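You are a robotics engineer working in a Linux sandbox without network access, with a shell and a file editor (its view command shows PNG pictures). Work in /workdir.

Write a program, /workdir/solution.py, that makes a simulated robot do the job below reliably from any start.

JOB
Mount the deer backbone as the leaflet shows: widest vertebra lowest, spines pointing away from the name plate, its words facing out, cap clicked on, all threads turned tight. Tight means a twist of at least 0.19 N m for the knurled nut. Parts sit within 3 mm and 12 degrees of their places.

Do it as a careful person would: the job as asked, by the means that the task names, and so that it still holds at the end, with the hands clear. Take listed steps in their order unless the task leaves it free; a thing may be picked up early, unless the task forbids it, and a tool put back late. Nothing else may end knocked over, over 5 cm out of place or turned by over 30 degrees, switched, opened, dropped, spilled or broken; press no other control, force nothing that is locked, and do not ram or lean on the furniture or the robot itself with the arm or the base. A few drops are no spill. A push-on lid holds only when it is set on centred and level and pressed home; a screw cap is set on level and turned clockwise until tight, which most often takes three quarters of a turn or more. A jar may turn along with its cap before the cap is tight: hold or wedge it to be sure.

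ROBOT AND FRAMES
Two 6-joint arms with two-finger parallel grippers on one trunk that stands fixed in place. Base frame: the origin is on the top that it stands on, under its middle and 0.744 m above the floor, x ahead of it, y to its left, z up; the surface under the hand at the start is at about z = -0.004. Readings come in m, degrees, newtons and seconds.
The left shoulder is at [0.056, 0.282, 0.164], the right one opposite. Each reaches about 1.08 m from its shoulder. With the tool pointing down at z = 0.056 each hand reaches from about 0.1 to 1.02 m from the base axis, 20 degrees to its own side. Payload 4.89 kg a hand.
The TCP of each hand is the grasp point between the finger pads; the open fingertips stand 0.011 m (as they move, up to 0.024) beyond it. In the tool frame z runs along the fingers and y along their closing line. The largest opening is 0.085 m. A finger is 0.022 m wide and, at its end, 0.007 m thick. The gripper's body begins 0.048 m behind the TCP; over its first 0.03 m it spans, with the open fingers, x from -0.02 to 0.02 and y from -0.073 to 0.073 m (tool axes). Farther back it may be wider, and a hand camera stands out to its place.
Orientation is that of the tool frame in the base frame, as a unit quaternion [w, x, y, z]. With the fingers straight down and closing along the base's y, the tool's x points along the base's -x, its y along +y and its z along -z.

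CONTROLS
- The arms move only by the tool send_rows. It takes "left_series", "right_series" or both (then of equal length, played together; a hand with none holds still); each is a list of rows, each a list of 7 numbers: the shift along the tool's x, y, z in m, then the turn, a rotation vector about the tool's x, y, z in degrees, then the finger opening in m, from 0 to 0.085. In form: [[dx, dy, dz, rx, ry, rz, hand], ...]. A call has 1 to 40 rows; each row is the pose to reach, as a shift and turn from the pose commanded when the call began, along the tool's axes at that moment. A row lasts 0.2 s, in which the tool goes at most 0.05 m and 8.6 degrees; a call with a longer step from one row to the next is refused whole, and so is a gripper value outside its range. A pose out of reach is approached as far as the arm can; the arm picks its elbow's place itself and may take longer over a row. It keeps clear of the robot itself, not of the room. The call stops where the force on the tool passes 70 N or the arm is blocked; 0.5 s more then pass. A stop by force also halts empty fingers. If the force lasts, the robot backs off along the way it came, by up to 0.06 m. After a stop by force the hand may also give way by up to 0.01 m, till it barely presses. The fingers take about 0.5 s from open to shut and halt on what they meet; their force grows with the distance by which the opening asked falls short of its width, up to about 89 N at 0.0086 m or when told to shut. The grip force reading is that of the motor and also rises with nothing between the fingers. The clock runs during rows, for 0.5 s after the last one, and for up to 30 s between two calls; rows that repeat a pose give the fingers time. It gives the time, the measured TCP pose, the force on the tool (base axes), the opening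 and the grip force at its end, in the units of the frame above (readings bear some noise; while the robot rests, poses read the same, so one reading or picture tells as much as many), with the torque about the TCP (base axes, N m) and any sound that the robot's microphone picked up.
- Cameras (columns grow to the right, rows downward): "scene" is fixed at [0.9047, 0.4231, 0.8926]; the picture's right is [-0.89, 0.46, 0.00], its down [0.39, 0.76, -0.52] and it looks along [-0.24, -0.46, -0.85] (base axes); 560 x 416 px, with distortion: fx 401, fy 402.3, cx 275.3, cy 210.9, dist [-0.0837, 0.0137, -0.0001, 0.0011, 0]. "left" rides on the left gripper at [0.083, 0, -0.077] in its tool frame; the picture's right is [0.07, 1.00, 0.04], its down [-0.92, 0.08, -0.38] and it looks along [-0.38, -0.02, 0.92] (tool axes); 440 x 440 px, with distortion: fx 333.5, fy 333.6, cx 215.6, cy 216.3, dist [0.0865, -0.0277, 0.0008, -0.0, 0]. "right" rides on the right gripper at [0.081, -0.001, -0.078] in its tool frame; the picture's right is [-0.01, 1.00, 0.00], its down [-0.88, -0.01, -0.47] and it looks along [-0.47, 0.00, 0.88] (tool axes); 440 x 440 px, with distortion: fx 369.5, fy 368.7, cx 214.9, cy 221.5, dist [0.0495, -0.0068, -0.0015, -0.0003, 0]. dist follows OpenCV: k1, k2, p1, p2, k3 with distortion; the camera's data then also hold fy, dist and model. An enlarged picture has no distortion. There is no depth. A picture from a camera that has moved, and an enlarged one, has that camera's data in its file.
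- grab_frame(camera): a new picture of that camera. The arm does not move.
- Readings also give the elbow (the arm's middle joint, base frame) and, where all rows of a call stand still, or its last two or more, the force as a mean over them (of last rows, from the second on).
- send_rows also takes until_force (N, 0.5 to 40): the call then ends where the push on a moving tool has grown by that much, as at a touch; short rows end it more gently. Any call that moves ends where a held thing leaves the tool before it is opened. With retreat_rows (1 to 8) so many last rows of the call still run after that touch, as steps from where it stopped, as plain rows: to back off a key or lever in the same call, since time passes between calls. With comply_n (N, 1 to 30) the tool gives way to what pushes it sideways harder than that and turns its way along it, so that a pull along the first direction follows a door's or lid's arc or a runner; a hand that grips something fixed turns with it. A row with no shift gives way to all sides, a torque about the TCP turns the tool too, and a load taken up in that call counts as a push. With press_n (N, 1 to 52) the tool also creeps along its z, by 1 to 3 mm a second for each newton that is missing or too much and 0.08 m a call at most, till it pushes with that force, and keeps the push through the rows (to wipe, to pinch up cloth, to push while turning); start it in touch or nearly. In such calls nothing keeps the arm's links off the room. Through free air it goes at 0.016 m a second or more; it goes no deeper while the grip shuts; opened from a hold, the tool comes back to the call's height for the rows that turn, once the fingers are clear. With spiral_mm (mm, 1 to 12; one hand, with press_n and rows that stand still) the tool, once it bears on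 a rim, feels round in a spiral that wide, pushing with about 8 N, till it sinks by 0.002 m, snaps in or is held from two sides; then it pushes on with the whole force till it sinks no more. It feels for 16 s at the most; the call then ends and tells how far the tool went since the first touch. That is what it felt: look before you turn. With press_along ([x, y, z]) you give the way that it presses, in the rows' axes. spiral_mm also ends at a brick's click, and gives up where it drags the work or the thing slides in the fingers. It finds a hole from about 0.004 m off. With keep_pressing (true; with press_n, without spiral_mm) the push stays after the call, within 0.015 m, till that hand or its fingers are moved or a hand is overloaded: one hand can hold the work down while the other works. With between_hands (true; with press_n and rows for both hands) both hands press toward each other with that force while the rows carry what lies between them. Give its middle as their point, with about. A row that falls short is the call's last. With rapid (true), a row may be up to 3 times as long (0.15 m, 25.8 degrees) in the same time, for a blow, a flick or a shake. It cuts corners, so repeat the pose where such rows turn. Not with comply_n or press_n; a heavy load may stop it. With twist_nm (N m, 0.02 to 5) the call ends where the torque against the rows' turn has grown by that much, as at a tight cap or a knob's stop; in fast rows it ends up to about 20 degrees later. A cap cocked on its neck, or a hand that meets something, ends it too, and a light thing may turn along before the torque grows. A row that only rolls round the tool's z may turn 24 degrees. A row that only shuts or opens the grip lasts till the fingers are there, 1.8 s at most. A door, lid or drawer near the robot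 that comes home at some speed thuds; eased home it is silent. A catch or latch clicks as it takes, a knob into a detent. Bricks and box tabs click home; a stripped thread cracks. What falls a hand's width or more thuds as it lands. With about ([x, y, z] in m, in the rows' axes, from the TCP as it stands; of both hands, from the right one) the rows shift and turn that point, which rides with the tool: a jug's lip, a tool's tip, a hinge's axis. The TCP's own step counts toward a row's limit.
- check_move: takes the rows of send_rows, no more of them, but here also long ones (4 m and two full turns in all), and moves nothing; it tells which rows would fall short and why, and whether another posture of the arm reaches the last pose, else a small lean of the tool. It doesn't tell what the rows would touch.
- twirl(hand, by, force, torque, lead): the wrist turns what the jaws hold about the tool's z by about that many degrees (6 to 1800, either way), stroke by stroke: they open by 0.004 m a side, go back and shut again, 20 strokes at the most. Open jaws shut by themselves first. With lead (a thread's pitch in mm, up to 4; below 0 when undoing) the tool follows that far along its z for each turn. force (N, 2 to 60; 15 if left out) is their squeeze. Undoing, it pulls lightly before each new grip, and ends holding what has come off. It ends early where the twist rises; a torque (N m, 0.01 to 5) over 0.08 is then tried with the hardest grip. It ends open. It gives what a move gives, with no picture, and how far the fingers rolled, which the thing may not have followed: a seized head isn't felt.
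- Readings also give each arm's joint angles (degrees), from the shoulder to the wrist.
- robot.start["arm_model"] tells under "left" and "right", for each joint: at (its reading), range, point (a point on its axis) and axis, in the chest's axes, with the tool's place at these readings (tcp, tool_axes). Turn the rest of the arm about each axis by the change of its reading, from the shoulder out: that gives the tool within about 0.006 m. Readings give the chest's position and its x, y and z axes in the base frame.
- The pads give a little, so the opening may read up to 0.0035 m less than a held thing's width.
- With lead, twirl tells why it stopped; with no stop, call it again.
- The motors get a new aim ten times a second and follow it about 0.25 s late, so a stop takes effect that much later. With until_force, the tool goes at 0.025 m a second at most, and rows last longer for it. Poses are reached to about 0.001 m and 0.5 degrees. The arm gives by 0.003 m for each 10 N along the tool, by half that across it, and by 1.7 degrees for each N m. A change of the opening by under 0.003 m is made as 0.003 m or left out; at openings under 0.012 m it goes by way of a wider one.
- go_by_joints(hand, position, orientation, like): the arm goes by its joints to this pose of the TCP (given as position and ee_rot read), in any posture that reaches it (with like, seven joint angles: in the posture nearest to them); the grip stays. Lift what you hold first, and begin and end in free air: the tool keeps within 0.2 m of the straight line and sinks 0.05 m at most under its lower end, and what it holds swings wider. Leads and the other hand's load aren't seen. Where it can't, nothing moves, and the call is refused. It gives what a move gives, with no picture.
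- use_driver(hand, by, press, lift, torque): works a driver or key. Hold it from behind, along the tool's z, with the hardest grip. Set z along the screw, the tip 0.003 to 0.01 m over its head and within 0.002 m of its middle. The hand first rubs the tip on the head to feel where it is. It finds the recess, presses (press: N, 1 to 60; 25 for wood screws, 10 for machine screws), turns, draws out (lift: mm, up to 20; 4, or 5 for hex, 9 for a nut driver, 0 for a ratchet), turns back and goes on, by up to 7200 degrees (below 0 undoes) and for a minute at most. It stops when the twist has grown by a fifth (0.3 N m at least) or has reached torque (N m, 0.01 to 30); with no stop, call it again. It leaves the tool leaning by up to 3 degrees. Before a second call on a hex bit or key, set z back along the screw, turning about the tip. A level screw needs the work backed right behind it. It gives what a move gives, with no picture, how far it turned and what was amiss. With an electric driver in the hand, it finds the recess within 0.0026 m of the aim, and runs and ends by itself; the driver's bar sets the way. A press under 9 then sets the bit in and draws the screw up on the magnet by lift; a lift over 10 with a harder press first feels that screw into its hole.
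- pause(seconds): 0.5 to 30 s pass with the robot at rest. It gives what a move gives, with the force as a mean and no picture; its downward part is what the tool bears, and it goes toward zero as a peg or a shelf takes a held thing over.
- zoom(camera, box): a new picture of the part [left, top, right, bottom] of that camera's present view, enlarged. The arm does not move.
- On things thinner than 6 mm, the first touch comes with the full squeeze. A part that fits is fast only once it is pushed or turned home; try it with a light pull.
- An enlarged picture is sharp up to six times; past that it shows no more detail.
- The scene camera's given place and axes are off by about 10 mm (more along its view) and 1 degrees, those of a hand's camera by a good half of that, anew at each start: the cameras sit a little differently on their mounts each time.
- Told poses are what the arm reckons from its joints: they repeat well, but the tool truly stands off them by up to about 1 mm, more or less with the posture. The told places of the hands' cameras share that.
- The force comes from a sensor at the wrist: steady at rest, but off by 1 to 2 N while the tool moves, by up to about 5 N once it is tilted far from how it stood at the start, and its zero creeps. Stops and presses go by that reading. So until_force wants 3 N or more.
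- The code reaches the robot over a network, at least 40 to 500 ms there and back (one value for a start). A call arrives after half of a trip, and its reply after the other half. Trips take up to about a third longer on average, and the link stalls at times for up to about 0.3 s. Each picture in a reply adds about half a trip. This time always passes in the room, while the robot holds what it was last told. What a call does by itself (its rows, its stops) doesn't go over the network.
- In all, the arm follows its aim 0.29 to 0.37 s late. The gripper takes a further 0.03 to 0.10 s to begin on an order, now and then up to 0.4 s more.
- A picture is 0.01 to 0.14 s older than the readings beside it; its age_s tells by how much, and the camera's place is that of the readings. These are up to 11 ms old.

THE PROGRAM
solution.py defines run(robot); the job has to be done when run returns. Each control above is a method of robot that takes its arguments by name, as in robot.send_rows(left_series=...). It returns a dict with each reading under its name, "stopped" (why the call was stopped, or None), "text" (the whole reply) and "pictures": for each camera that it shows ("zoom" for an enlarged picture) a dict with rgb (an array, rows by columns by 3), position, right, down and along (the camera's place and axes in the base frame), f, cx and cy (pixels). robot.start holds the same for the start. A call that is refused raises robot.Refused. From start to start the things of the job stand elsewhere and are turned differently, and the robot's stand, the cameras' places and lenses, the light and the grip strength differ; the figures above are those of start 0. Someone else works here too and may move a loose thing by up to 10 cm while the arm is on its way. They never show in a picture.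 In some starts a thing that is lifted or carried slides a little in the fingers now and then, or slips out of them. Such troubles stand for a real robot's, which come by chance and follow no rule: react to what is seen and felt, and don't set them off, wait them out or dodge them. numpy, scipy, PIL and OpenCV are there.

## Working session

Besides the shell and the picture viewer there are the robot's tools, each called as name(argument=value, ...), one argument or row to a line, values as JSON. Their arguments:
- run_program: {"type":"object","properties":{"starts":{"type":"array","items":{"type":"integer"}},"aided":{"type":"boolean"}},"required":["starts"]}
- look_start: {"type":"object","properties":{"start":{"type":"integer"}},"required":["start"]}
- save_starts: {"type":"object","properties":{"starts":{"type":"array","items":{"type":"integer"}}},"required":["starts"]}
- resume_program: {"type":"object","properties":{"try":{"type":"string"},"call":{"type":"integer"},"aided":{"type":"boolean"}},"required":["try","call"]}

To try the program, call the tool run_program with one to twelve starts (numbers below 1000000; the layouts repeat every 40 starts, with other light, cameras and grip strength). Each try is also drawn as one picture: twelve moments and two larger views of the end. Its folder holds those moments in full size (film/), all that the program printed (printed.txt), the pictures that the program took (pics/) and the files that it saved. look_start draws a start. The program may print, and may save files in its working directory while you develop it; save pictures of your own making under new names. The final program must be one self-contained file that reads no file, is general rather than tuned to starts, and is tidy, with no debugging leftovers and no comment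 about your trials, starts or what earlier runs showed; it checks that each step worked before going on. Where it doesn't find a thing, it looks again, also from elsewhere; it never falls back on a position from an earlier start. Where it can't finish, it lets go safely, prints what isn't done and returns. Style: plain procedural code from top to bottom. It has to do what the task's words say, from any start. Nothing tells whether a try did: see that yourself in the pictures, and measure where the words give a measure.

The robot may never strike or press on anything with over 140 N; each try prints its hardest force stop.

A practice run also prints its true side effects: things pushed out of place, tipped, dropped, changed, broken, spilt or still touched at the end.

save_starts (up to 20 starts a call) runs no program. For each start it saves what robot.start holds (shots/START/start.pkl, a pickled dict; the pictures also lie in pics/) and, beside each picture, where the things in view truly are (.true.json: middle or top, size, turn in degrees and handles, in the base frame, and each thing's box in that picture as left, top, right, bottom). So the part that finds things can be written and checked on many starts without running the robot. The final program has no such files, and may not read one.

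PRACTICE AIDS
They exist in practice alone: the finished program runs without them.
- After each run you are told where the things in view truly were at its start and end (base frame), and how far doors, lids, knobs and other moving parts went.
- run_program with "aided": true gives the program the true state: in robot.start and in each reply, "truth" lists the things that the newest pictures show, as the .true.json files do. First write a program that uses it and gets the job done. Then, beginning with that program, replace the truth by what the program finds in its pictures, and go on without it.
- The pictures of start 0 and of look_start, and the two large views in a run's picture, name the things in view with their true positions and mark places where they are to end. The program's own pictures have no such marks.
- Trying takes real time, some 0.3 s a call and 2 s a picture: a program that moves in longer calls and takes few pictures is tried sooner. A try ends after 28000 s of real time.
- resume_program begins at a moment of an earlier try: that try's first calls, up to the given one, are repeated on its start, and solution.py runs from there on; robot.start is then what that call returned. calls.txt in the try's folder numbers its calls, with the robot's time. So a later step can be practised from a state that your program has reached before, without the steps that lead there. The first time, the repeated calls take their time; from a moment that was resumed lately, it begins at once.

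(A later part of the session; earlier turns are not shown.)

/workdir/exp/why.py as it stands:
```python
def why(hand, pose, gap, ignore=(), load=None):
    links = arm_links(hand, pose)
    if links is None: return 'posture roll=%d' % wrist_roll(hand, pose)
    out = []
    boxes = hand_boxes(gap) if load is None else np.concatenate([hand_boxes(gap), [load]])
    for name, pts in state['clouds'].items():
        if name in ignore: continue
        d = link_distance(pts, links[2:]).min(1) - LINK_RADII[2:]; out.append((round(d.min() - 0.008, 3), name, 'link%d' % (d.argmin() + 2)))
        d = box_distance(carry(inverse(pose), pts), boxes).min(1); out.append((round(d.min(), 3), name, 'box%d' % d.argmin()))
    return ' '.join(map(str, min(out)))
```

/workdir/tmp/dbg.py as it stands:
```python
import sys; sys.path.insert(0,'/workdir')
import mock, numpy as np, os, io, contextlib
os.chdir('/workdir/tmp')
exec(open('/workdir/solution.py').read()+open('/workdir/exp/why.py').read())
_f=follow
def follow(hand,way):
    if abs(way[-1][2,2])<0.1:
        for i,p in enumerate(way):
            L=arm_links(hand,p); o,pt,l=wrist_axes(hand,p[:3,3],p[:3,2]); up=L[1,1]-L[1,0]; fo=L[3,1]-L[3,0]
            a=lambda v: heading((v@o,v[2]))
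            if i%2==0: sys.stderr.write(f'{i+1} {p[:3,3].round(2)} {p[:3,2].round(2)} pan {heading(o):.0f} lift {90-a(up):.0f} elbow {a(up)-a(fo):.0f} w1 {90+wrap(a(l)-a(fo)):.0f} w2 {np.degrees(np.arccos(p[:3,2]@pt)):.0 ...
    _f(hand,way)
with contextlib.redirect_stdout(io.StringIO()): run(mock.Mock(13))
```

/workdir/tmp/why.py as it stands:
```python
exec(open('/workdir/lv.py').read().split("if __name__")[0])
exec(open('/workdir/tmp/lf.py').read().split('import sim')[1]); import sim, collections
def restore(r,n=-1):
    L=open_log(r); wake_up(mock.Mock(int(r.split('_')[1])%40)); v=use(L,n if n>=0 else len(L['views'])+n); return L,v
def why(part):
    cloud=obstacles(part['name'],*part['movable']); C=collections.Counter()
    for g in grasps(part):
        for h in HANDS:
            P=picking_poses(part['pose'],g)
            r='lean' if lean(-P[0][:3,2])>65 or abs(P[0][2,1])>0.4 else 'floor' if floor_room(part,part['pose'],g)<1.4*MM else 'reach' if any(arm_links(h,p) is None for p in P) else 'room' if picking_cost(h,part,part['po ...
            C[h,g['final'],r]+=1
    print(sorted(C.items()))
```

```bash
cd /workdir; cat lg.sh; ls; ls runs 2>/dev/null | tail; ls -d */018* 2>/dev/null; cat exp/dbg.py
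```

```text
#!/bin/bash
# lg.sh RUN_START from_call to_call [grep -v pattern]
d=runs/${1%_*}_start${1#*_}; [ -d $d ] || d=$1
awk -v a=$2 -v b=$3 '{c=substr($2,2)+0} c>=a&&c<=b' $d/log.txt | grep -v "  recognise \| fit stand \[[0-9]*, [0-9]*, \|${4:-zzzz}" | sed "s/{.stops so far.*//; s/stopped in row \([0-9]*\) ([a-z]* hand): the force on the tool ch.*/STOP \1/; s/{pose=[^}]*}/{g}/; s/ cpu [0-9.]*$//; s/  */ /g; s/'until_force': /u/" | cut -c1-190
__pycache__
all.sh
build.sh
dev.py
ds.py
ed.py
exp
lg.sh
lv.py
mock.py
mont.py
mx.sh
old
opt.py
pics
res.py
runs
shots
sim.py
solution.py
src
start0
tmp
018_start15
018_start18
018_start19
018_start41
018_start5
018_start50
018_start52
018_start6
018_start8
018_start9
runs/018_start11
runs/018_start14
runs/018_start15
runs/018_start18
runs/018_start19
runs/018_start41
runs/018_start5
runs/018_start50
runs/018_start52
runs/018_start6
runs/018_start8
runs/018_start9


# ---------------------------------------------------------------- development log
import pickle, time, traceback
np.set_printoptions(precision=2, suppress=True, linewidth=200)
DBG = {'views': [], 'lines': [], 't': 0.0, 'truth': None, 'depth': 0, 'stack': [], 'calls': 0, 'fits': []}


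def say(*a):
    DBG['lines'].append(f"{DBG['t']:7.1f} c{DBG['calls']:<4d}" + '  ' * DBG['depth'] + ' '.join(map(str, a)))
    with open('log.txt', 'a') as f:
        f.write(DBG['lines'][-1] + '\n')


def brief(x):
    if isinstance(x, np.ndarray) and x.shape == (4, 4):
        return f'<{x[0,3]*1000:.1f} {x[1,3]*1000:.1f} {x[2,3]*1000:.1f} y{heading(x[:3,0]):.1f} l{lean(x[:3,2]):.1f}>'
    if isinstance(x, dict):
        if 'rgb' in x: return f"view{x.get('n')}"
        if 'kind' in x: return x.get('name') or f"{x['kind']}{x['rank']}"
        return '{' + ' '.join(f'{k}={brief(v)}' for k, v in x.items() if k != 'poses') + '}'
    if isinstance(x, (list, tuple)): return '[' + ' '.join(brief(v) for v in x[:4]) + (' ..]' if len(x) > 4 else ']')
    if isinstance(x, (float, np.floating)): return f'{x:.4f}'
    if isinstance(x, np.ndarray): return str(x.round(4).tolist()) if x.size < 20 else f'array{x.shape}'
    return str(x)


_call = call
def call(name, **a):
    DBG['calls'] += 1
    r = _call(name, **a)
    if r.get('truth') and r.get('pictures'): DBG['truth'] = r['truth']
    DBG['t'] = r.get('t', DBG['t'])
    if name == 'send_rows':
        h = 'left' if 'left_series' in a else 'right'
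        say('.', h[0], len(a[h + '_series']), {k: v for k, v in a.items() if 'series' not in k} or '', brief(tool(h)), f"g{state['gap'][h]*1000:.1f}/{opening(h)*1000:.1f}",
            'G', r[h + '_grip_force'], 'F', r[h + '_wrist_force'], 'Q', r[h + '_ft_torque'][2], r.get('heard') or '', (r['stopped'] or '')[:70],
            {k: v for k, v in r.items() if not k.startswith(('left_', 'right_', 'chest', 'stopped')) and 'joints allow' not in k and k not in ('t', 'text', 'pictures', 'truth', 'heard')} or '')
    return r


_take = take
def take(*a, **k):
    v = _take(*a, **k)
    v['n'] = len(DBG['views'])
    keep = {key: v[key] for key in ('hand', 'f', 'told', 'centre', 'tool', 'gap', 'n')}
    keep.update(png=cv2.imencode('.png', v['rgb'])[1], tag='/'.join(DBG['stack'][-2:]), truth=DBG['truth'], t=DBG['t'], scale=state['scale'],
                correction=dict(state['correction']), board_z=state['board_z'], stand_z=dict(state['stand_z']),
                things={n: {**t, 'failed': list(t.get('failed', []))} for n, t in things.items()})
    DBG['views'].append(keep)
    return v


_fit = fit
def fit(thing, guess, views, doubt, reach=0.0, others=(), *a, **k):
    r = _fit(thing, guess, views, doubt, reach, others, *a, **k)
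    if not {'recognise', 'find_leaflet'} & set(DBG['stack']):
        say('fit', brief(thing), [v['n'] for v in views], brief(guess), '->', brief(r[0]), r[1].round(2))
        DBG['fits'].append(dict(thing={'kind': thing['kind'], 'rank': thing['rank']}, guess=guess, pose=r[0], support=r[1], views=[v['n'] for v in views], by=DBG['stack'][-1],
                                doubt=doubt, reach=reach, others=[({'kind': t['kind'], 'rank': t['rank']}, p) for t, p in others]))
    return r


_go = go
def go(hand, goal, *a):
    DBG['go'] = (hand, goal, *a)
    return _go(hand, goal, *a)


def traced(name):
    inner = globals()[name]
    def outer(*a, **k):
        say(name, *map(brief, a)); DBG['depth'] += 1; DBG['stack'].append(name); cpu = time.process_time()
        try:
            r = inner(*a, **k)
            say('=', name, brief(r), f'cpu {time.process_time() - cpu:.1f}')
            return r
        except Trouble as e:
            say('TROUBLE', e)
            if not hasattr(e, 'kept') and any(w in str(e) for w in ('free way', 'no hand', 'cannot get', 'no room')):
                e.kept = True
                pickle.dump((DBG.get('go'), {k: v for k, v in state.items() if k not in ('robot', 'lens')}, things), open(f"noway{DBG['calls']}.pkl", 'wb'))
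            raise
        finally:
            DBG['depth'] -= 1; DBG['stack'].pop()
    globals()[name] = outer


for _n in '''overview find_board find_leaflet search scan recognise calibrate survey refit_board make_plan moving_plan measure_leaflet move_leaflet leaflet_refuge look_closely
    measure_hold pick_up set_down set_aside measure_stand measure_nut line_up insert check_seat try_mounting hover_over_rod bear_down tighten_nut click_cap press_on press_plate
    thread is_seated finish stand_back'''.split():
    if _n in globals(): traced(_n)

_run = run
def run(robot):
    open('log.txt', 'w').close()
    try:
        _run(robot)
    except Exception:
        print('\n'.join(l for l in traceback.format_exc().split('\n') if l.strip(' ~^') and 'outer' not in l and 'inner' not in l)[-700:])
    finally:
        fixed = {k: state[k] for k in ('shoulder', 'mount')}
        fixed['lens'] = {h: {k: (np.zeros_like(x) if k == 'rgb' else x) for k, x in p.items() if k in ('rgb', 'f', 'cx', 'cy', 'dist')} for h, p in state['lens'].items()}
        pickle.dump(dict({k: DBG[k] for k in ('views', 'fits')}, fixed=fixed, things=things), open('log.pkl', 'wb'))
        print('t', DBG['t'], 'calls', DBG['calls'], 'views', len(DBG['views']), 'cpu', round(time.process_time()))
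```

```bash
cd /workdir; grep -n "TROUBLE\|try_mounting [a-z]\|tighten_nut\|click_cap" runs/018_start14/log.txt | grep -v "= try" | cut -c1-120; for s in 15 18 19 41 5 52 6; do echo $s; ls runs/018_start$s | head -20 | tr '\n' ' '; tail -n 2 runs/018_start$s/log.txt 2>/dev/null| cut -c1-150; done
```

```text
113:  225.6 c68  try_mounting vertebra 1
182:  295.9 c98  try_mounting cork disc 1
249:  345.7 c126 try_mounting vertebra 2
311:  393.5 c149 try_mounting cork disc 2
378:  445.8 c177 try_mounting vertebra 3
451:  508.1 c209 try_mounting cork disc 3
518:  558.4 c237 try_mounting vertebra 4
581:  603.8 c261 try_mounting cork disc 4
649:  658.5 c290 try_mounting vertebra 5
717:  714.7 c317 try_mounting cork disc 5
795:  818.1 c368 try_mounting vertebra 6
855:  873.3 c392 try_mounting nut
919:  936.2 c420 tighten_nut
991: 1101.5 c483   = tighten_nut None cpu 1.3
992: 1101.5 c483 try_mounting cap
1052: 1159.2 c511 click_cap
1086: 1196.2 c534   = click_cap None cpu 0.9
1087: 1196.2 c534 click_cap
1121: 1230.0 c557   = click_cap None cpu 0.8
1122: 1230.0 c557 click_cap
1158: 1266.8 c582   = click_cap None cpu 0.8
1159: 1266.8 c582 try_mounting name plate
15
calls.txt film film.png log.txt pics printed.txt solution.py    58.3 c40          = recognise [[0.4194 bone3 <592.2 -39.2 2.6 y-157.7 l0.0>] [0.3843 bone0 <593.0 -42.6 -2.8 y-157.2 l5.0>] [0.4082 bone1 <592.8 -4
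   58.3 c41        recognise [bone disc nut cap ..] view27 [173.9335, 218.8949]
18
log.txt pics printed.txt solution.py    53.6 c43          = recognise [[0.0736 bone3 <768.7 166.5 40.7 y80.7 l90.8>] [0.0438 disc3 <716.5 191.8 7.9 y-1.4 l0.0>] [0.1080 nut3 <722.4 172.4 
   53.6 c44        recognise [bone disc nut cap ..] view30 [221.6135, 217.6521]
19
log.txt pics printed.txt solution.py    51.6 c45          = recognise [[0.3011 bone3 <618.7 -103.4 -1.1 y103.0 l0.0>] [0.2315 bone0 <619.7 -105.5 -5.8 y102.8 l0.0>] [0.2711 bone1 <618.7 -
   51.6 c46        recognise [bone disc nut cap ..] view32 [164.3104, 216.6291]
41
log.txt pics printed.txt solution.py    49.4 c28      . l 18  <272.5 -33.2 221.3 y135.3 l167.1> g85.0/85.2 G 0.1 F [0.2, -0.5, 0.0] Q 0.06   
   84.7 c30      . l 17  <313.6 -157.8 220.9 y-104.8 l166.9> g85.0/85.2 G 0.0 F [-0.2, 0.3, -1.1] Q -0.02   
5
log.txt pics printed.txt solution.py    61.6 c44          = recognise [[0.0703 bone3 <643.4 258.9 32.9 y171.7 l90.1>] [0.0391 disc3 <680.4 255.4 5.1 y1.1 l0.0>] [0.0574 nut3 <691.3 227.8 
   61.6 c45        recognise [bone disc nut cap ..] view31 [222.0004, 221.9706]
52
log.txt pics printed.txt solution.py    89.9 c60          = recognise [[0.1450 bone3 <188.6 -83.7 25.6 y140.1 l85.6>] [0.0365 disc3 <138.1 -95.9 3.5 y154.6 l32.3>] [0.3159 nut3 <147.8 -98
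   89.9 c61        recognise [bone disc nut cap ..] view45 [219.8203, 225.0284]
6
log.txt pics printed.txt solution.py    92.0 c65      = make_plan {cost=3.8862 hand=right grasp={pose=<-0.0 13.9 22.8 y180.0 l180.0> width=0.0551 gap=0.0681 cost=0.0000 final=True} spin=0
   92.0 c65    leaflet_refuge {cost=3.8862 hand=right grasp={pose=<-0.0 13.9 22.8 y180.0 l180.0> width=0.0551 gap=0.0681 cost=0.0000 final=True} spin=
```

```bash
cd /workdir; ./lg.sh 018_14 420 562 "fit \|measure_hold"
```

```text
 936.2 c420 = is_seated True
 936.2 c420 = try_mounting None
 936.2 c420 tighten_nut
 936.2 c420 hover_over_rod 0.0358 0.0450 -164.0000
 945.1 c421 . l 23 <263.5 -25.1 289.1 y-65.3 l179.8> g85.0/85.2 G 0.0 F [0.1, -0.4, -0.3] Q 0.02 
 945.1 c421 measure_stand left [0.2636, -0.0252, 0.2289] 0.0250
 945.1 c423 = measure_stand None
 945.1 c423 = hover_over_rod left
 948.7 c424 . l 3 <263.8 -25.2 268.6 y-65.3 l179.8> g35.8/35.5 G 0.0 F [0.1, 0.0, 0.1] Q 0.01 
 951.2 c425 . l 7 {u4} <263.7 -25.3 243.0 y-65.3 l179.8> g35.8/35.5 G 0.0 F [0.3, -0.2, 0.3] Q 0.01 
 952.5 c426 . l 1 <263.6 -25.2 242.9 y-65.8 l179.9> g35.8/35.5 G 0.1 F [0.0, -0.3, 0.0] Q 0.01 
 954.0 c427 . l 1 <263.6 -25.2 243.0 y-65.8 l179.9> g22.8/25.6 G 19.9 F [-0.3, -0.3, 0.8] Q 0.01 
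 960.6 c428 . l 16 {'twist_nm': 0.1} <263.6 -25.1 242.3 y-33.5 l179.8> g22.8/25.6 G 20.0 F [0.8, -0.8, -2.7] Q -0.01 
 963.2 c429 . l 1 <263.5 -25.2 243.6 y-33.5 l179.8> g35.8/36.0 G 0.1 F [0.0, -0.7, -0.3] Q -0.01 
 967.7 c430 . l 16 <263.5 -25.2 243.4 y-65.8 l179.9> g35.8/36.0 G 0.1 F [-0.5, -0.7, 0.3] Q -0.01 
 969.1 c431 . l 1 <263.5 -25.2 243.4 y-65.9 l179.9> g35.8/36.0 G 0.2 F [-0.4, -0.6, 0.1] Q 0.0 
 970.9 c432 . l 1 <263.5 -25.2 243.5 y-65.3 l179.9> g22.8/26.0 G 17.1 F [-0.4, -0.2, 0.8] Q 0.0 
 978.1 c433 . l 16 {'twist_nm': 0.1} <263.6 -25.1 242.7 y-33.6 l179.9> g22.8/26.0 G 16.9 F [0.6, -0.5, -2.9] Q -0.01 
 980.6 c434 . l 1 <263.9 -25.4 243.7 y-33.6 l179.9> g35.8/36.0 G 0.2 F [0.2, -0.6, -0.1] Q 0.01 
 984.9 c435 . l 16 <264.0 -25.4 243.5 y-65.5 l179.8> g35.8/36.0 G 0.1 F [0.3, -0.4, -0.4] Q 0.01 
 986.4 c436 . l 1 <264.0 -25.4 243.5 y-65.5 l179.8> g35.8/36.0 G 0.2 F [0.5, -0.4, 0.1] Q 0.01 
 988.1 c437 . l 1 <264.0 -25.4 243.5 y-65.5 l179.8> g22.8/26.0 G 17.6 F [0.0, -0.8, 0.2] Q 0.01 
 994.6 c438 . l 16 {'twist_nm': 0.1} <263.8 -25.3 242.4 y-33.5 l179.7> g22.8/26.0 G 16.6 F [0.0, -0.3, -0.2] Q 0.02 
 997.0 c439 . l 1 <263.9 -25.2 243.5 y-33.5 l179.7> g35.8/36.0 G 0.1 F [0.7, -0.2, 0.0] Q 0.0 
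 1001.3 c440 . l 16 <263.9 -25.2 243.1 y-65.5 l180.0> g35.8/36.0 G 0.0 F [0.1, -0.4, -0.1] Q 0.0 
 1002.7 c441 . l 1 <264.0 -25.2 243.2 y-65.6 l180.0> g35.8/36.0 G 0.0 F [-0.2, -0.2, -0.2] Q 0.01 
 1004.2 c442 . l 1 <263.9 -25.2 243.2 y-65.6 l180.0> g22.8/26.0 G 17.9 F [-0.3, -0.3, 0.3] Q -0.01 
 1010.1 c443 . l 16 {'twist_nm': 0.1} <263.8 -25.3 242.4 y-33.4 l179.9> g22.8/26.0 G 17.6 F [0.1, -0.4, -0.2] Q 0.0 
 1011.9 c444 . l 1 <263.9 -25.3 242.4 y-33.4 l179.9> g35.8/36.4 G 0.1 F [0.3, -0.3, -0.2] Q 0.01 
 1016.1 c445 . l 16 <263.9 -25.2 242.8 y-65.6 l179.9> g35.8/36.4 G 0.0 F [0.1, -0.5, -0.4] Q 0.03 
 1017.4 c446 . l 1 <263.8 -25.1 244.0 y-65.7 l179.8> g35.8/36.4 G 0.1 F [-0.1, -0.6, -0.3] Q 0.03 
 1019.1 c447 . l 1 <263.8 -25.2 244.1 y-65.7 l179.9> g22.8/26.4 G 23.2 F [0.1, -0.4, 0.0] Q 0.03 
 1023.5 c448 . l 16 {'twist_nm': 0.1} <263.6 -25.0 243.3 y-33.4 l179.7> g22.8/26.4 G 23.1 F [0.2, -0.6, 0.1] Q -0.01 
 1024.9 c449 . l 1 <263.6 -25.0 243.3 y-33.4 l179.7> g35.8/35.2 G 0.1 F [0.3, -0.7, 0.2] Q 0.02 
 1029.3 c450 . l 16 <263.4 -24.9 243.4 y-65.9 l179.7> g35.8/35.2 G 0.1 F [0.2, -0.2, -0.6] Q 0.02 
 1030.7 c451 . l 1 <263.4 -24.8 243.1 y-65.5 l179.7> g35.8/35.2 G 0.1 F [0.2, -0.7, 0.2] Q 0.02 
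 1032.2 c452 . l 1 <263.5 -24.7 243.4 y-65.5 l179.8> g22.8/26.4 G 25.3 F [0.6, -0.1, 0.6] Q 0.03 
 1038.0 c453 . l 16 {'twist_nm': 0.1} <263.4 -25.1 242.6 y-33.6 l179.8> g22.8/26.4 G 25.1 F [0.5, -0.6, -2.8] Q 0.01 
 1040.5 c454 . l 1 <263.6 -25.3 243.6 y-33.6 l179.9> g35.8/35.5 G 0.0 F [0.0, -0.4, -0.4] Q 0.02 
 1044.8 c455 . l 16 <263.6 -25.3 243.3 y-65.4 l179.9> g35.8/35.5 G 0.0 F [-0.3, -0.7, 0.3] Q 0.01 
 1046.2 c456 . l 1 <263.6 -25.3 243.4 y-65.5 l179.9> g35.8/35.5 G 0.1 F [0.0, -0.5, 0.0] Q 0.0 
 1047.7 c457 . l 1 <263.7 -25.2 243.4 y-65.5 l179.9> g22.8/26.4 G 25.3 F [-0.1, -0.7, 0.0] Q 0.0 
 1053.4 c458 . l 16 {'twist_nm': 0.1} <264.0 -25.2 242.7 y-33.7 l179.9> g22.8/26.4 G 26.0 F [0.2, -0.8, -2.9] Q 0.01 
 1055.8 c459 . l 1 <264.1 -25.4 243.2 y-33.7 l179.9> g35.8/35.5 G 0.1 F [-0.1, -0.6, -0.3] Q 0.0 
 1060.1 c460 . l 16 <264.2 -25.4 243.0 y-65.3 l179.9> g35.8/35.5 G 0.2 F [0.5, -0.1, 0.2] Q 0.01 
 1061.4 c461 . l 1 <264.2 -25.4 243.0 y-65.3 l179.9> g35.8/35.5 G 0.0 F [0.3, 0.0, -0.2] Q 0.01 
 1063.0 c462 . l 1 <264.0 -25.3 243.1 y-65.3 l179.9> g22.8/26.4 G 25.4 F [-0.2, 0.2, 0.3] Q 0.01 
 1067.0 c463 . l 16 {'twist_nm': 0.1} <264.3 -25.0 242.7 y97.5 l179.9> g22.8/26.4 G 25.7 F [-0.2, 0.8, 0.1] Q -0.09 stopped in row 10 (left hand): the torque grew by the amount asked; th 
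 1068.6 c464 . l 1 <264.3 -25.0 242.7 y97.9 l179.9> g35.8/35.5 G 0.1 F [-0.3, -0.2, 0.2] Q 0.0 
 1071.9 c465 . l 11 <264.4 -25.0 242.5 y-65.3 l179.7> g35.8/35.5 G 0.0 F [-0.1, -0.4, 0.0] Q 0.02 
 1074.2 c466 . l 1 <264.3 -25.1 242.6 y-65.5 l179.7> g18.8/26.4 G 49.8 F [-0.2, -0.2, 0.0] Q 0.02 
 1074.2 c466 bear_down left 18 0.0000 0.0030
 1075.5 c467 . l 1 <264.3 -25.1 242.6 y-65.5 l179.7> g18.8/26.4 G 49.3 F [-0.6, 0.3, 5.0] Q 0.03 
 1076.8 c468 . l 1 <264.3 -25.1 242.6 y-65.6 l179.9> g18.8/26.4 G 49.6 F [-0.7, 1.7, 9.5] Q 0.03 
 1078.1 c469 . l 1 <264.4 -25.1 242.6 y-65.6 l179.8> g18.8/26.4 G 49.9 F [-1.6, 2.5, 14.2] Q 0.0 
 1079.3 c470 . l 1 <264.4 -25.1 242.6 y-65.6 l179.8> g18.8/26.4 G 50.3 F [-2.6, 3.1, 19.2] Q -0.01 
 1079.3 c470 = bear_down None
 1081.0 c471 . l 3 <264.1 -25.6 242.0 y-71.0 l179.5> g18.8/26.0 G 48.5 F [-1.8, 2.1, 17.1] Q 0.11 
 1082.7 c472 . l 3 <264.2 -25.7 241.9 y-77.3 l179.5> g18.8/26.0 G 48.3 F [-1.5, 2.5, 16.8] Q 0.14 
 1084.5 c473 . l 3 <264.2 -25.8 241.7 y-83.0 l179.6> g18.8/26.0 G 48.5 F [-1.9, 2.7, 16.5] Q 0.2 
 1086.1 c474 . l 3 <264.2 -25.9 241.6 y-89.0 l179.6> g18.8/25.6 G 47.9 F [0.2, 0.9, 16.0] Q 0.23 
 1087.8 c475 . l 3 <264.2 -25.9 241.6 y-95.1 l179.4> g18.8/25.6 G 48.1 F [-1.8, 2.2, 16.9] Q 0.24 
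 1089.6 c476 . l 3 <264.5 -25.6 241.4 y-100.9 l179.7> g18.8/26.0 G 47.9 F [-1.6, 2.2, 16.0] Q 0.25 
 1091.3 c477 . l 3 <264.5 -25.4 241.2 y-106.6 l179.3> g18.8/26.0 G 47.7 F [-0.4, -1.8, 16.0] Q 0.32 
 1093.0 c478 . l 3 <264.5 -25.6 241.2 y-108.7 l179.6> g18.8/26.0 G 47.0 F [0.3, 0.5, 13.8] Q 0.35 
 1094.8 c479 . l 3 <264.5 -25.6 241.1 y-108.6 l179.6> g18.8/26.0 G 46.9 F [1.0, 1.1, 13.5] Q -0.06 
 1097.4 c480 . l 3 <263.8 -25.3 241.2 y-108.4 l179.6> g18.8/26.0 G 47.0 F [0.4, -0.4, -3.1] Q 0.05 
 1099.8 c481 . l 1 <263.9 -25.4 243.0 y-108.4 l179.6> g46.8/46.8 G 0.1 F [0.0, -0.5, -0.4] Q 0.01 
 1101.5 c482 . l 3 <263.5 -25.3 287.7 y-108.4 l179.6> g46.8/46.8 G 0.1 F [0.2, -0.4, -0.5] Q 0.01 
 1101.5 c482 measure_nut left
 1101.5 c483 = measure_nut 0.0001
 1101.5 c483 = tighten_nut None
 1101.5 c483 try_mounting cap
 1101.5 c483 search stand
 1104.6 c484 . l 5 <264.0 23.4 374.0 y-99.8 l158.0> g85.0/85.2 G 0.1 F [0.2, -0.5, -1.1] Q -0.03 
 1104.6 c485 scan view174 [0.2607, -0.0233, 0.0] [stand]
 1104.6 c486 = recognise [[0.6676 stand3 <261.3 -23.6 0.4 y-74.7 l0.0>]]
 1104.6 c486 = scan None
 1104.6 c486 = search [view174]
 1104.6 c486 make_plan cap
 1104.6 c486 = make_plan {cost=1.9139 hand=left grasp={g} spin=120}
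 1104.6 c486 look_closely left cap 112.4836
 1116.2 c487 . l 22 <241.2 128.7 128.4 y112.4 l157.7> g85.0/85.2 G 0.0 F [-0.3, -0.9, 0.5] Q 0.02 
 1116.2 c488 = recognise [[0.7561 cap3 <213.9 177.2 6.8 y21.9 l90.9>]]
 1116.2 c488 = look_closely view176
 1116.2 c488 make_plan cap
 1116.2 c488 = make_plan {cost=3.7231 hand=left grasp={g} spin=80}
 1116.2 c488 pick_up left cap {g} view176
 1120.8 c489 . l 3 <217.9 166.0 89.0 y111.7 l159.3> g27.2/27.6 G 0.0 F [-0.4, -1.1, 0.4] Q 0.0 
 1123.9 c491 . l 4 <218.1 166.1 63.5 y111.8 l159.8> g27.2/27.6 G 0.2 F [-0.6, -1.0, 0.7] Q -0.01 
 1126.8 c492 . l 8 {u4} <218.3 165.9 33.2 y111.8 l159.9> g27.2/27.6 G 0.1 F [-0.8, -0.9, 0.2] Q -0.01 
 1128.7 c493 . l 4 {u4} <218.1 165.9 28.4 y111.8 l159.8> g27.2/27.6 G 0.1 F [-0.5, -1.1, -0.1] Q 0.01 
 1131.1 c495 . l 1 <218.0 165.8 28.3 y112.0 l159.4> g9.2/13.9 G 37.8 F [-0.7, -1.1, -0.2] Q -0.01 
 1133.2 c496 . l 5 <217.5 165.9 88.7 y111.9 l159.7> g9.2/13.9 G 38.5 F [0.0, -0.9, 0.1] Q -0.01 
 1133.2 c496 = pick_up <3.9 0.0 24.7 y90.0 l109.9>
 1133.2 c496 insert left cap {g} <3.9 0.0 24.7 y90.0 l109.9> 80
 1133.2 c496 line_up left cap <3.9 0.0 24.7 y90.0 l109.9> 80
 1139.3 c497 . l 21 <259.3 -0.1 271.3 y95.3 l109.8> g9.2/13.9 G 37.9 F [0.6, -1.0, -1.9] Q -0.17 
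 1139.3 c498 measure_nut left [[cap <261.7 -22.6 259.5 y3.1 l0.4>]]
 1139.3 c499 = measure_nut -0.0000
 1139.3 c499 = line_up [<258.2 -1.3 256.3 y98.4 l109.9> <3.4 0.2 25.3 y91.1 l109.9>]
 1139.3 c499 thread left cap {g} <3.4 0.2 25.3 y91.1 l109.9> <258.2 -1.3 256.3 y98.4 l109.9>
 1142.1 c500 . l 1 <258.5 -1.1 268.6 y97.3 l109.8> g9.2/13.9 G 37.3 F [1.1, -0.1, -1.3] Q -0.25 
 1143.7 c501 . l 2 <258.6 -0.8 258.5 y98.7 l109.7> g9.2/13.9 G 37.7 F [1.2, -0.8, -1.6] Q -0.25 
 1145.1 c502 . l 1 <258.2 -1.8 258.9 y98.5 l109.6> g9.2/13.9 G 37.9 F [0.9, -0.4, -1.6] Q -0.22 
 1146.5 c503 . l 1 <258.3 -1.7 258.9 y98.5 l109.6> g9.2/13.9 G 38.1 F [0.9, -0.4, -1.4] Q -0.23 
 1147.8 c504 . l 1 <258.5 -0.7 258.7 y98.7 l109.7> g9.2/13.9 G 37.9 F [0.9, -0.8, -1.9] Q -0.23 
 1149.2 c505 . l 1 <257.8 -1.9 258.9 y98.5 l109.6> g9.2/13.9 G 38.1 F [1.1, -0.2, -1.4] Q -0.26 
 1150.5 c506 . l 1 <258.4 -0.9 258.6 y98.7 l109.7> g9.2/13.9 G 38.1 F [0.7, -0.6, -1.7] Q -0.18 
 1153.8 c507 . l 11 {u6} <258.4 -0.9 251.0 y98.5 l109.6> g9.2/13.9 G 38.3 F [0.7, -0.6, -1.7] Q -0.21 
 1156.2 c508 . l 5 {u6} <258.1 -1.1 248.8 y97.6 l109.9> g9.2/13.9 G 38.0 F [0.8, -0.6, 1.3] Q -0.2 
 1157.7 c509 . l 1 <258.2 -1.0 247.7 y98.7 l110.3> g27.2/27.1 G 0.0 F [0.8, -0.8, -2.2] Q -0.2 
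 1157.7 c509 = thread True
 1159.2 c510 . l 2 <258.2 -1.3 276.0 y98.8 l110.3> g27.2/27.1 G 0.0 F [1.1, -0.7, -2.5] Q -0.26 
 1159.2 c510 = insert None
 1159.2 c510 is_seated left cap
 1159.2 c511 = is_seated True
 1159.2 c511 = try_mounting None
 1159.2 c511 click_cap
 1159.2 c511 hover_over_rod 0.0000 0.0600 0
 1163.9 c512 . l 12 <261.1 -23.4 304.1 y130.7 l179.9> g85.0/84.8 G 0.0 F [0.0, -0.2, -0.4] Q 0.01 
 1163.9 c512 measure_stand left [0.2614, -0.0237, 0.2295] 0.0250
 1163.9 c514 = measure_stand None
 1163.9 c514 = hover_over_rod left
 1163.9 c514 measure_nut left [[cap <260.3 -23.5 237.3 y-74.6 l0.0>]]
 1163.9 c515 = measure_nut 0.0004
 1168.8 c516 . l 1 <261.1 -23.5 304.0 y130.7 l180.0> g0.0/0.0 G 60.3 F [0.1, -0.1, -0.4] Q 0.0 
 1170.5 c517 . l 3 <263.2 -21.2 286.9 y130.2 l179.9> g0.0/0.0 G 60.3 F [0.0, -0.6, -0.3] Q -0.01 
 1173.2 c518 . l 14 {u4} <263.0 -21.3 278.4 y130.2 l179.9> g0.0/0.0 G 60.9 F [0.1, 0.1, 0.9] Q 0.01 STOP 9
 1173.2 c518 bear_down left 58 -0.3000 0.0120
 1174.6 c519 . l 1 <263.0 -21.4 278.2 y130.2 l179.9> g0.0/0.0 G 60.6 F [0.0, 0.6, 3.8] Q 0.0 
 1176.0 c520 . l 1 <263.1 -21.7 278.1 y130.2 l179.9> g0.0/0.0 G 60.3 F [-0.6, 1.1, 9.1] Q 0.01 
 1177.3 c521 . l 1 <263.3 -22.1 278.0 y130.2 l179.9> g0.0/0.0 G 59.8 F [-1.7, 1.9, 13.9] Q 0.01 
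 1178.6 c522 . l 1 <263.6 -21.8 277.9 y130.1 l179.7> g0.0/0.0 G 60.9 F [-2.4, 1.2, 16.3] Q 0.0 
 1179.9 c523 . l 1 <263.6 -22.3 277.7 y130.1 l179.7> g0.0/0.0 G 60.7 F [-2.6, 2.4, 20.6] Q -0.01 
 1181.2 c524 . l 1 <263.4 -21.9 277.6 y130.2 l179.5> g0.0/0.0 G 60.3 F [-2.0, 1.4, 25.2] Q 0.01 
 1182.5 c525 . l 1 <264.1 -22.3 277.0 y130.2 l179.5> g0.0/0.0 G 60.2 F [-0.5, 1.0, 29.4] Q 0.01 
 1183.7 c526 . l 1 <265.1 -22.6 276.5 y130.2 l179.3> g0.0/0.0 G 60.5 F [0.9, 0.2, 30.5] Q 0.01 
 1185.3 c527 . l 1 <264.7 -23.1 276.4 y130.2 l179.3> g0.0/0.0 G 61.0 F [0.5, -0.3, 35.9] Q 0.01 
 1186.6 c528 . l 1 <264.8 -23.0 276.4 y130.2 l179.2> g0.0/0.0 G 60.6 F [0.4, 1.1, 40.7] Q 0.0 
 1187.9 c529 . l 1 <264.8 -23.0 276.3 y130.2 l179.1> g0.0/0.0 G 60.6 F [-0.3, 1.7, 45.0] Q 0.01 
 1189.2 c530 . l 1 <264.9 -23.1 276.2 y130.2 l179.1> g0.0/0.0 G 60.3 F [-0.6, 2.8, 49.7] Q 0.0 
 1190.5 c531 . l 1 <264.9 -23.1 276.1 y130.2 l178.9> g0.0/0.0 G 60.4 F [-1.5, 3.5, 54.5] Q 0.0 
 1191.8 c532 . l 1 <265.0 -23.1 276.1 y130.2 l178.9> g0.0/0.0 G 60.6 F [-1.6, 4.1, 57.0] Q 0.0 
 1191.8 c532 = bear_down None
 1191.8 c532 bear_down left 15 -0.3000 0.0020
 1191.8 c532 = bear_down None
 1194.5 c533 . l 8 <263.0 -21.5 310.4 y130.2 l179.8> g0.0/0.0 G 60.4 F [0.4, 0.1, -0.3] Q -0.01 
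 1196.2 c534 . l 1 <263.0 -21.5 310.3 y130.2 l179.8> g85.0/84.8 G 0.0 F [0.3, 0.2, -0.6] Q 0.0 
 1196.2 c534 = click_cap None
 1196.2 c534 click_cap
 1196.2 c534 hover_over_rod 0.0000 0.0600 0
 1198.1 c535 . l 2 <260.4 -23.2 304.5 y130.6 l179.8> g85.0/84.8 G 0.0 F [-0.4, 0.1, -0.5] Q 0.02 
 1198.1 c535 measure_stand left [0.2605, -0.0233, 0.2291] 0.0250
 1198.1 c537 = measure_stand None
 1198.1 c537 = hover_over_rod left
 1198.1 c537 measure_nut left [[cap <260.7 -23.5 237.3 y-74.6 l0.0>]]
 1198.1 c538 = measure_nut 0.0004
 1202.7 c539 . l 1 <260.4 -23.2 304.5 y130.6 l179.8> g0.0/0.0 G 60.8 F [-0.5, -0.2, -0.4] Q 0.01 
 1204.3 c540 . l 3 <263.4 -20.7 287.1 y130.6 l179.8> g0.0/0.0 G 60.1 F [0.0, -0.1, -0.2] Q 0.02 
 1207.2 c541 . l 14 {u4} <263.8 -21.4 277.5 y130.6 l179.8> g0.0/0.0 G 60.6 F [0.2, -0.3, 0.7] Q 0.01 STOP 10
 1207.2 c541 bear_down left 58 -0.2000 0.0120
 1208.5 c542 . l 1 <263.9 -21.5 277.3 y130.6 l179.7> g0.0/0.0 G 60.3 F [0.0, 0.7, 4.2] Q 0.02 
 1209.8 c543 . l 1 <264.0 -21.8 277.1 y130.6 l179.6> g0.0/0.0 G 60.4 F [0.0, 0.2, 9.0] Q 0.01 
 1211.1 c544 . l 1 <263.6 -21.8 277.0 y130.6 l179.5> g0.0/0.0 G 60.6 F [0.4, 0.6, 13.3] Q 0.01 
 1212.4 c545 . l 1 <264.3 -21.7 276.9 y130.5 l179.5> g0.0/0.0 G 60.3 F [-0.8, -0.2, 16.0] Q 0.03 
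 1213.7 c546 . l 1 <264.1 -22.1 276.7 y130.6 l179.4> g0.0/0.0 G 60.1 F [0.1, 0.4, 20.5] Q 0.03 
 1215.0 c547 . l 1 <264.3 -21.9 276.5 y130.6 l179.3> g0.0/0.0 G 59.8 F [-0.3, 0.0, 25.0] Q 0.03 
 1216.2 c548 . l 1 <265.0 -22.4 276.2 y130.6 l179.2> g0.0/0.0 G 60.6 F [1.5, 2.0, 29.5] Q 0.02 
 1217.6 c549 . l 1 <265.2 -22.4 276.1 y130.6 l179.0> g0.0/0.0 G 60.4 F [0.6, 2.0, 34.3] Q 0.01 
 1218.9 c550 . l 1 <265.3 -22.3 276.1 y130.6 l178.9> g0.0/0.0 G 60.3 F [0.5, 1.2, 36.9] Q 0.02 
 1220.2 c551 . l 1 <265.2 -22.6 276.0 y130.5 l179.0> g0.0/0.0 G 60.1 F [0.4, 3.0, 41.1] Q 0.01 
 1221.5 c552 . l 1 <265.4 -22.3 275.9 y130.5 l178.9> g0.0/0.0 G 60.5 F [-0.7, 2.5, 45.9] Q 0.02 
 1222.7 c553 . l 1 <265.3 -22.6 276.0 y130.5 l178.9> g0.0/0.0 G 60.7 F [-0.9, 4.7, 51.0] Q -0.01 
 1224.1 c554 . l 1 <265.6 -22.4 275.8 y130.5 l178.7> g0.0/0.0 G 60.2 F [-1.6, 4.6, 55.7] Q -0.01 
 1225.4 c555 . l 1 <265.5 -22.6 275.8 y130.5 l178.8> g0.0/0.0 G 60.3 F [-1.8, 5.9, 58.2] Q 0.0 
 1225.4 c555 = bear_down None
 1225.4 c555 bear_down left 15 -0.2000 0.0020
 1225.4 c555 = bear_down None
 1228.1 c556 . l 8 <263.8 -21.1 310.4 y130.6 l179.8> g0.0/0.0 G 60.5 F [-0.3, -0.9, -0.6] Q 0.0 
 1230.0 c557 . l 1 <263.8 -21.2 310.3 y130.3 l179.8> g85.0/85.2 G 0.1 F [0.1, -0.8, -0.9] Q 0.0 
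 1230.0 c557 = click_cap None
 1230.0 c557 click_cap
 1230.0 c557 hover_over_rod 0.0000 0.0600 0
 1231.9 c558 . l 2 <260.9 -23.3 304.4 y130.3 l179.7> g85.0/85.2 G 0.1 F [-0.1, 0.3, -0.2] Q 0.01 
 1231.9 c558 measure_stand left [0.2609, -0.0234, 0.2291] 0.0250
 1231.9 c560 = measure_stand None
 1231.9 c560 = hover_over_rod left
 1231.9 c560 measure_nut left [[cap <260.8 -24.0 237.4 y-74.6 l0.0>]]
 1231.9 c561 = measure_nut 0.0003
 1236.3 c562 . l 1 <261.0 -23.3 304.3 y130.3 l179.7> g0.0/0.0 G 67.1 F [0.4, 0.2, -0.2] Q 0.01 
```

```bash
cd /workdir; for s in 8 50 11; do echo == $s; a=$(grep -n " click_cap$" runs/018_start$s/log.txt | head -1 | awk '{print $3}' | tr -d c); ./lg.sh 018_$s $((a-6)) $((a+24)) "fit \|measure_\|hover\|bear_down\|is_seated\|= " | cut -c1-110 | head -28; grep -m1 "= calibrate\|scale" runs/018_start$s/log.txt | cut -c1-100; done; ls runs/018_start14; cat runs/018_start14/printed.txt
```

```text
== 8
 1476.9 c586 . r 1 <292.9 53.3 261.5 y-59.5 l109.3> g8.7/13.5 G 36.8 F [1.7, -1.1, 3.3] Q 0.04 
 1478.3 c587 . r 1 <292.3 53.8 261.5 y-59.9 l109.3> g8.7/13.5 G 36.5 F [1.9, -1.6, 3.1] Q 0.05 
 1482.7 c588 . r 11 {u6} <292.5 54.5 252.9 y-60.4 l109.2> g8.7/13.5 G 36.8 F [-1.0, -1.2, 3.6] Q -0.01 
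 1484.7 c589 . r 4 {u6} <292.6 53.9 251.0 y-60.2 l109.1> g8.7/13.5 G 36.5 F [-0.8, 1.0, 6.8] Q 0.02 
 1486.7 c590 . r 1 <292.4 54.1 250.9 y-60.3 l109.0> g26.7/26.4 G 0.1 F [1.8, -1.5, 3.2] Q 0.04 
 1488.2 c591 . r 2 <292.8 53.5 278.0 y-60.4 l109.1> g26.7/26.4 G 0.0 F [2.1, -1.3, 2.3] Q 0.07 
 1488.2 c592 click_cap
 1495.0 c593 . r 17 <280.8 70.4 301.7 y-128.7 l179.7> g85.0/85.2 G 0.1 F [-0.6, -0.3, 1.0] Q -0.02 
 1499.9 c597 . r 1 <280.7 70.4 301.5 y-128.6 l179.8> g0.0/0.0 G 60.6 F [-0.4, -0.4, 1.1] Q -0.03 
 1501.7 c598 . r 3 <276.3 73.2 285.2 y-128.6 l179.5> g0.0/0.0 G 60.6 F [-0.7, -0.2, 1.9] Q -0.01 
 1504.9 c599 . r 14 {u4} <276.4 72.7 276.3 y-128.6 l179.5> g0.0/0.0 G 60.2 F [-0.3, -0.9, 3.1] Q -0.01 STOP 10
 1506.3 c600 . r 1 <276.3 72.4 276.0 y-128.6 l179.6> g0.0/0.0 G 60.3 F [-0.7, -0.7, 6.3] Q -0.01 
 1507.7 c601 . r 1 <276.6 73.1 275.4 y-128.6 l179.6> g0.0/0.0 G 60.5 F [-0.8, -1.2, 9.6] Q -0.01 
 1509.2 c602 . r 1 <276.7 72.9 275.3 y-128.6 l179.7> g0.0/0.0 G 60.8 F [-0.4, -0.7, 12.6] Q -0.01 
 1510.5 c603 . r 1 <276.5 72.9 274.4 y-128.6 l179.7> g0.0/0.0 G 60.7 F [-2.2, -0.9, 15.7] Q -0.01 snap 
 1512.0 c604 . r 1 <276.4 72.9 274.3 y-128.6 l179.8> g0.0/0.0 G 60.6 F [-1.5, -0.1, 17.1] Q 0.0 
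 1514.8 c605 . r 8 <275.8 72.0 327.4 y-128.6 l179.5> g0.0/0.0 G 60.2 F [-0.9, -0.5, 0.7] Q -0.03 
 1517.1 c606 . r 1 <276.0 72.2 327.0 y-128.0 l179.5> g85.0/85.2 G 0.2 F [-1.0, -0.3, 1.0] Q -0.03 
 1517.1 c607 try_mounting name plate
 1517.1 c607 make_plan name plate
 1517.1 c607 look_closely right name plate -138.2640
 1521.0 c608 . r 6 <440.0 54.8 174.5 y-153.3 l171.7> g85.0/85.2 G 0.0 F [-0.9, -0.9, 1.1] Q 0.02 
 1521.0 c609 make_plan name plate
 1521.0 c609 pick_up right name plate {g} view212
 1525.5 c610 . r 5 <471.1 69.8 100.8 y-138.2 l154.8> g67.9/68.4 G 0.0 F [-0.7, -0.7, 1.6] Q 0.04 
 1528.3 c612 . r 4 <471.2 70.6 74.7 y-138.2 l154.8> g67.9/68.4 G 0.1 F [-0.7, -0.6, 2.1] Q 0.05 
 1531.0 c613 . r 8 {u4} <471.5 70.8 44.8 y-138.0 l155.3> g67.9/68.4 G 0.1 F [-0.1, -0.8, 1.7] Q 0.07 
 1533.1 c614 . r 4 {u4} <471.3 70.6 39.8 y-138.0 l155.3> g67.9/68.4 G 0.0 F [-0.2, -0.7, 2.7] Q 0.06 
   55.7 c31      = calibrate None cpu 2.3
== 50
 1419.2 c622 . r 1 <554.7 -128.8 264.9 y16.2 l89.3> g9.4/14.1 G 30.8 F [0.6, -0.8, -2.5] Q 0.22 
 1420.6 c623 . r 1 <555.5 -129.5 264.8 y14.8 l89.4> g9.4/14.1 G 31.2 F [0.6, -0.4, -2.8] Q 0.18 
 1423.9 c624 . r 11 {u6} <554.8 -129.7 256.1 y-8.4 l89.3> g9.4/14.1 G 31.2 F [0.6, -0.7, -2.6] Q 0.23 
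 1425.8 c625 . r 4 {u6} <554.8 -129.4 253.5 y-8.4 l89.3> g9.4/14.1 G 31.3 F [-0.2, -1.6, -2.0] Q 0.18 
 1427.3 c626 . r 1 <554.6 -129.4 253.6 y-34.4 l89.8> g27.4/27.3 G 0.2 F [0.9, -0.4, -2.3] Q 0.22 
 1428.8 c627 . r 2 <555.0 -129.6 282.1 y-37.1 l89.9> g27.4/27.3 G 0.1 F [0.9, -0.4, -3.6] Q 0.18 
 1428.8 c628 click_cap
 1434.7 c629 . r 17 <568.4 -115.2 312.2 y-162.1 l179.8> g85.0/85.3 G 0.1 F [0.4, -1.4, -1.1] Q 0.02 
 1439.5 c633 . r 1 <568.6 -115.2 312.7 y-162.2 l179.8> g0.0/0.0 G 62.0 F [0.4, -1.4, -1.0] Q 0.02 
 1441.3 c634 . r 3 <568.3 -112.3 296.3 y-162.2 l179.8> g0.0/0.0 G 61.5 F [0.5, -1.6, 0.1] Q 0.04 
 1444.3 c635 . r 14 {u4} <568.2 -112.2 287.3 y-162.2 l179.8> g0.0/0.0 G 61.8 F [0.2, -1.1, 0.6] Q 0.04 STOP 10
 1445.6 c636 . r 1 <568.3 -112.1 287.1 y-162.2 l179.7> g0.0/0.0 G 61.9 F [0.1, -1.2, 3.8] Q 0.05 
 1446.9 c637 . r 1 <568.4 -112.3 286.9 y-162.2 l179.8> g0.0/0.0 G 61.8 F [0.3, -1.0, 8.1] Q 0.06 
 1448.2 c638 . r 1 <568.6 -112.6 286.5 y-162.1 l179.8> g0.0/0.0 G 61.9 F [0.5, -0.6, 12.1] Q 0.05 
 1449.5 c639 . r 1 <568.9 -112.5 286.3 y-162.2 l179.9> g0.0/0.0 G 61.2 F [-0.4, -1.3, 14.6] Q 0.04 
 1450.9 c640 . r 1 <568.8 -112.3 286.1 y-162.2 l179.7> g0.0/0.0 G 61.1 F [0.1, -1.6, 18.2] Q 0.04 
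 1452.2 c641 . r 1 <568.8 -112.3 285.3 y-162.1 l179.7> g0.0/0.0 G 61.7 F [-1.5, -0.5, 21.2] Q 0.04 snap 
 1455.0 c642 . r 8 <568.3 -112.6 335.2 y-162.2 l179.6> g0.0/0.0 G 61.3 F [0.6, -1.3, -1.2] Q 0.01 
 1456.9 c643 . r 1 <568.3 -112.6 335.0 y-162.2 l179.6> g85.0/84.8 G 0.1 F [0.4, -1.1, -1.5] Q 0.01 
 1456.9 c644 try_mounting name plate
 1456.9 c644 make_plan name plate
 1456.9 c644 look_closely right name plate -160.9253
 1461.5 c645 . r 9 <606.9 6.1 160.9 y-146.1 l171.9> g85.0/84.8 G 0.1 F [0.1, -0.5, -0.4] Q 0.06 
 1461.5 c646 make_plan name plate
 1461.5 c646 pick_up right name plate {g} view237
 1466.2 c647 . r 5 <628.0 17.9 99.4 y-161.1 l148.0> g70.6/70.8 G 0.0 F [0.4, 0.2, -1.2] Q 0.05 
 1468.9 c649 . r 4 <628.3 17.8 73.5 y-161.2 l148.0> g70.6/70.8 G 0.0 F [0.2, 0.0, -0.7] Q 0.05 
 1471.6 c650 . r 8 {u4} <627.6 18.0 43.8 y-161.2 l148.0> g70.6/70.8 G 0.1 F [0.5, 0.1, -1.2] Q 0.05 
   79.3 c47      = calibrate None cpu 2.4
== 11
 1264.2 c605 . l 1 <532.1 -33.7 253.3 y-17.9 l89.8> g8.8/13.6 G 19.9 F [2.9, -2.4, 8.2] Q 0.09 
 1265.3 c606 . l 1 <531.6 -34.5 252.9 y0.4 l89.8> g8.8/13.6 G 19.1 F [3.1, -1.8, 8.1] Q 0.0 
 1268.5 c607 . l 10 {u6} <531.9 -34.0 245.7 y-107.9 l89.9> g8.8/13.6 G 20.0 F [1.5, -0.2, 7.1] Q 0.11 
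 1270.3 c608 . l 4 {u6} <531.6 -33.8 243.3 y-98.8 l89.8> g8.8/13.6 G 19.8 F [3.1, -1.1, 9.5] Q -0.03 
 1271.7 c609 . l 1 <531.6 -33.8 243.2 y-98.8 l89.8> g26.8/27.2 G 0.1 F [2.9, -1.8, 8.0] Q 0.0 
 1273.0 c610 . l 2 <531.7 -34.0 271.1 y-98.8 l89.8> g26.8/27.2 G 0.1 F [2.3, -1.5, 7.0] Q 0.01 
 1273.0 c611 click_cap
 1279.1 c612 . l 17 <548.7 -46.2 303.2 y148.1 l179.5> g85.0/85.2 G 0.0 F [-1.2, 0.9, -0.3] Q 0.01 
 1283.6 c616 . l 1 <548.7 -46.1 302.8 y148.1 l179.5> g0.0/0.0 G 23.0 F [-0.8, 0.8, -0.1] Q 0.0 
 1285.1 c617 . l 3 <551.0 -42.9 285.4 y147.6 l179.8> g0.0/0.0 G 22.8 F [-0.7, 0.6, -0.5] Q 0.02 
 1288.0 c618 . l 14 {u4} <550.3 -43.0 277.0 y147.6 l179.8> g0.0/0.0 G 22.7 F [0.4, 0.8, 1.3] Q 0.02 STOP 10
 1289.2 c619 . l 1 <550.4 -43.0 276.7 y147.6 l179.7> g0.0/0.0 G 23.1 F [-0.2, 1.0, 4.1] Q 0.02 
 1290.4 c620 . l 1 <550.5 -43.0 276.5 y147.6 l179.7> g0.0/0.0 G 22.8 F [-0.5, 1.3, 8.4] Q 0.01 
 1291.6 c621 . l 1 <550.7 -43.2 276.0 y147.6 l179.5> g0.0/0.0 G 22.4 F [-0.7, 1.4, 11.6] Q 0.01 
 1292.7 c622 . l 1 <550.8 -43.0 275.0 y147.6 l179.5> g0.0/0.0 G 22.5 F [-1.3, 1.7, 12.7] Q 0.01 snap 
 1293.8 c623 . l 1 <550.4 -42.6 274.9 y147.6 l179.5> g0.0/0.0 G 23.1 F [-2.5, 2.4, 14.1] Q 0.0 
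 1296.4 c624 . l 8 <550.6 -42.7 327.1 y147.6 l179.8> g0.0/0.0 G 22.3 F [-0.7, 0.4, -0.2] Q -0.01 
 1298.1 c625 . l 1 <550.6 -42.8 328.0 y147.6 l179.8> g85.0/85.2 G 0.0 F [-0.6, 0.0, -0.5] Q 0.0 
 1298.1 c626 try_mounting name plate
 1298.1 c626 make_plan name plate
 1298.1 c626 look_closely left name plate -173.8407
 1302.4 c627 . l 9 <631.2 57.5 167.0 y171.3 l172.1> g85.0/85.2 G 0.0 F [-0.2, 0.1, 0.2] Q 0.01 
 1302.4 c628 make_plan name plate
 1302.4 c628 pick_up left name plate {g} view197
 1305.8 c629 . l 5 <664.9 50.2 98.6 y-173.8 l155.1> g68.3/68.0 G 0.1 F [1.1, -0.1, 2.0] Q 0.01 
 1308.1 c631 . l 4 <665.4 49.8 72.9 y-173.8 l155.1> g68.3/68.0 G 0.1 F [1.2, 0.4, 1.8] Q -0.01 
 1310.6 c632 . l 8 {u4} <665.7 49.6 42.7 y-173.8 l155.1> g68.3/68.0 G 0.0 F [0.4, 0.2, 1.5] Q 0.02 
 1312.4 c633 . l 4 {u4} <666.4 50.6 38.2 y-173.8 l155.1> g68.3/68.0 G 0.1 F [1.0, 0.2, 1.6] Q -0.01 
   49.8 c31      = calibrate None cpu 32.1
calls.txt
film
film.png
log.pkl
log.txt
pics
printed.txt
solution.py
Not done: the cap has not clicked
t 1340.0 calls 616 views 201 cpu 186
```

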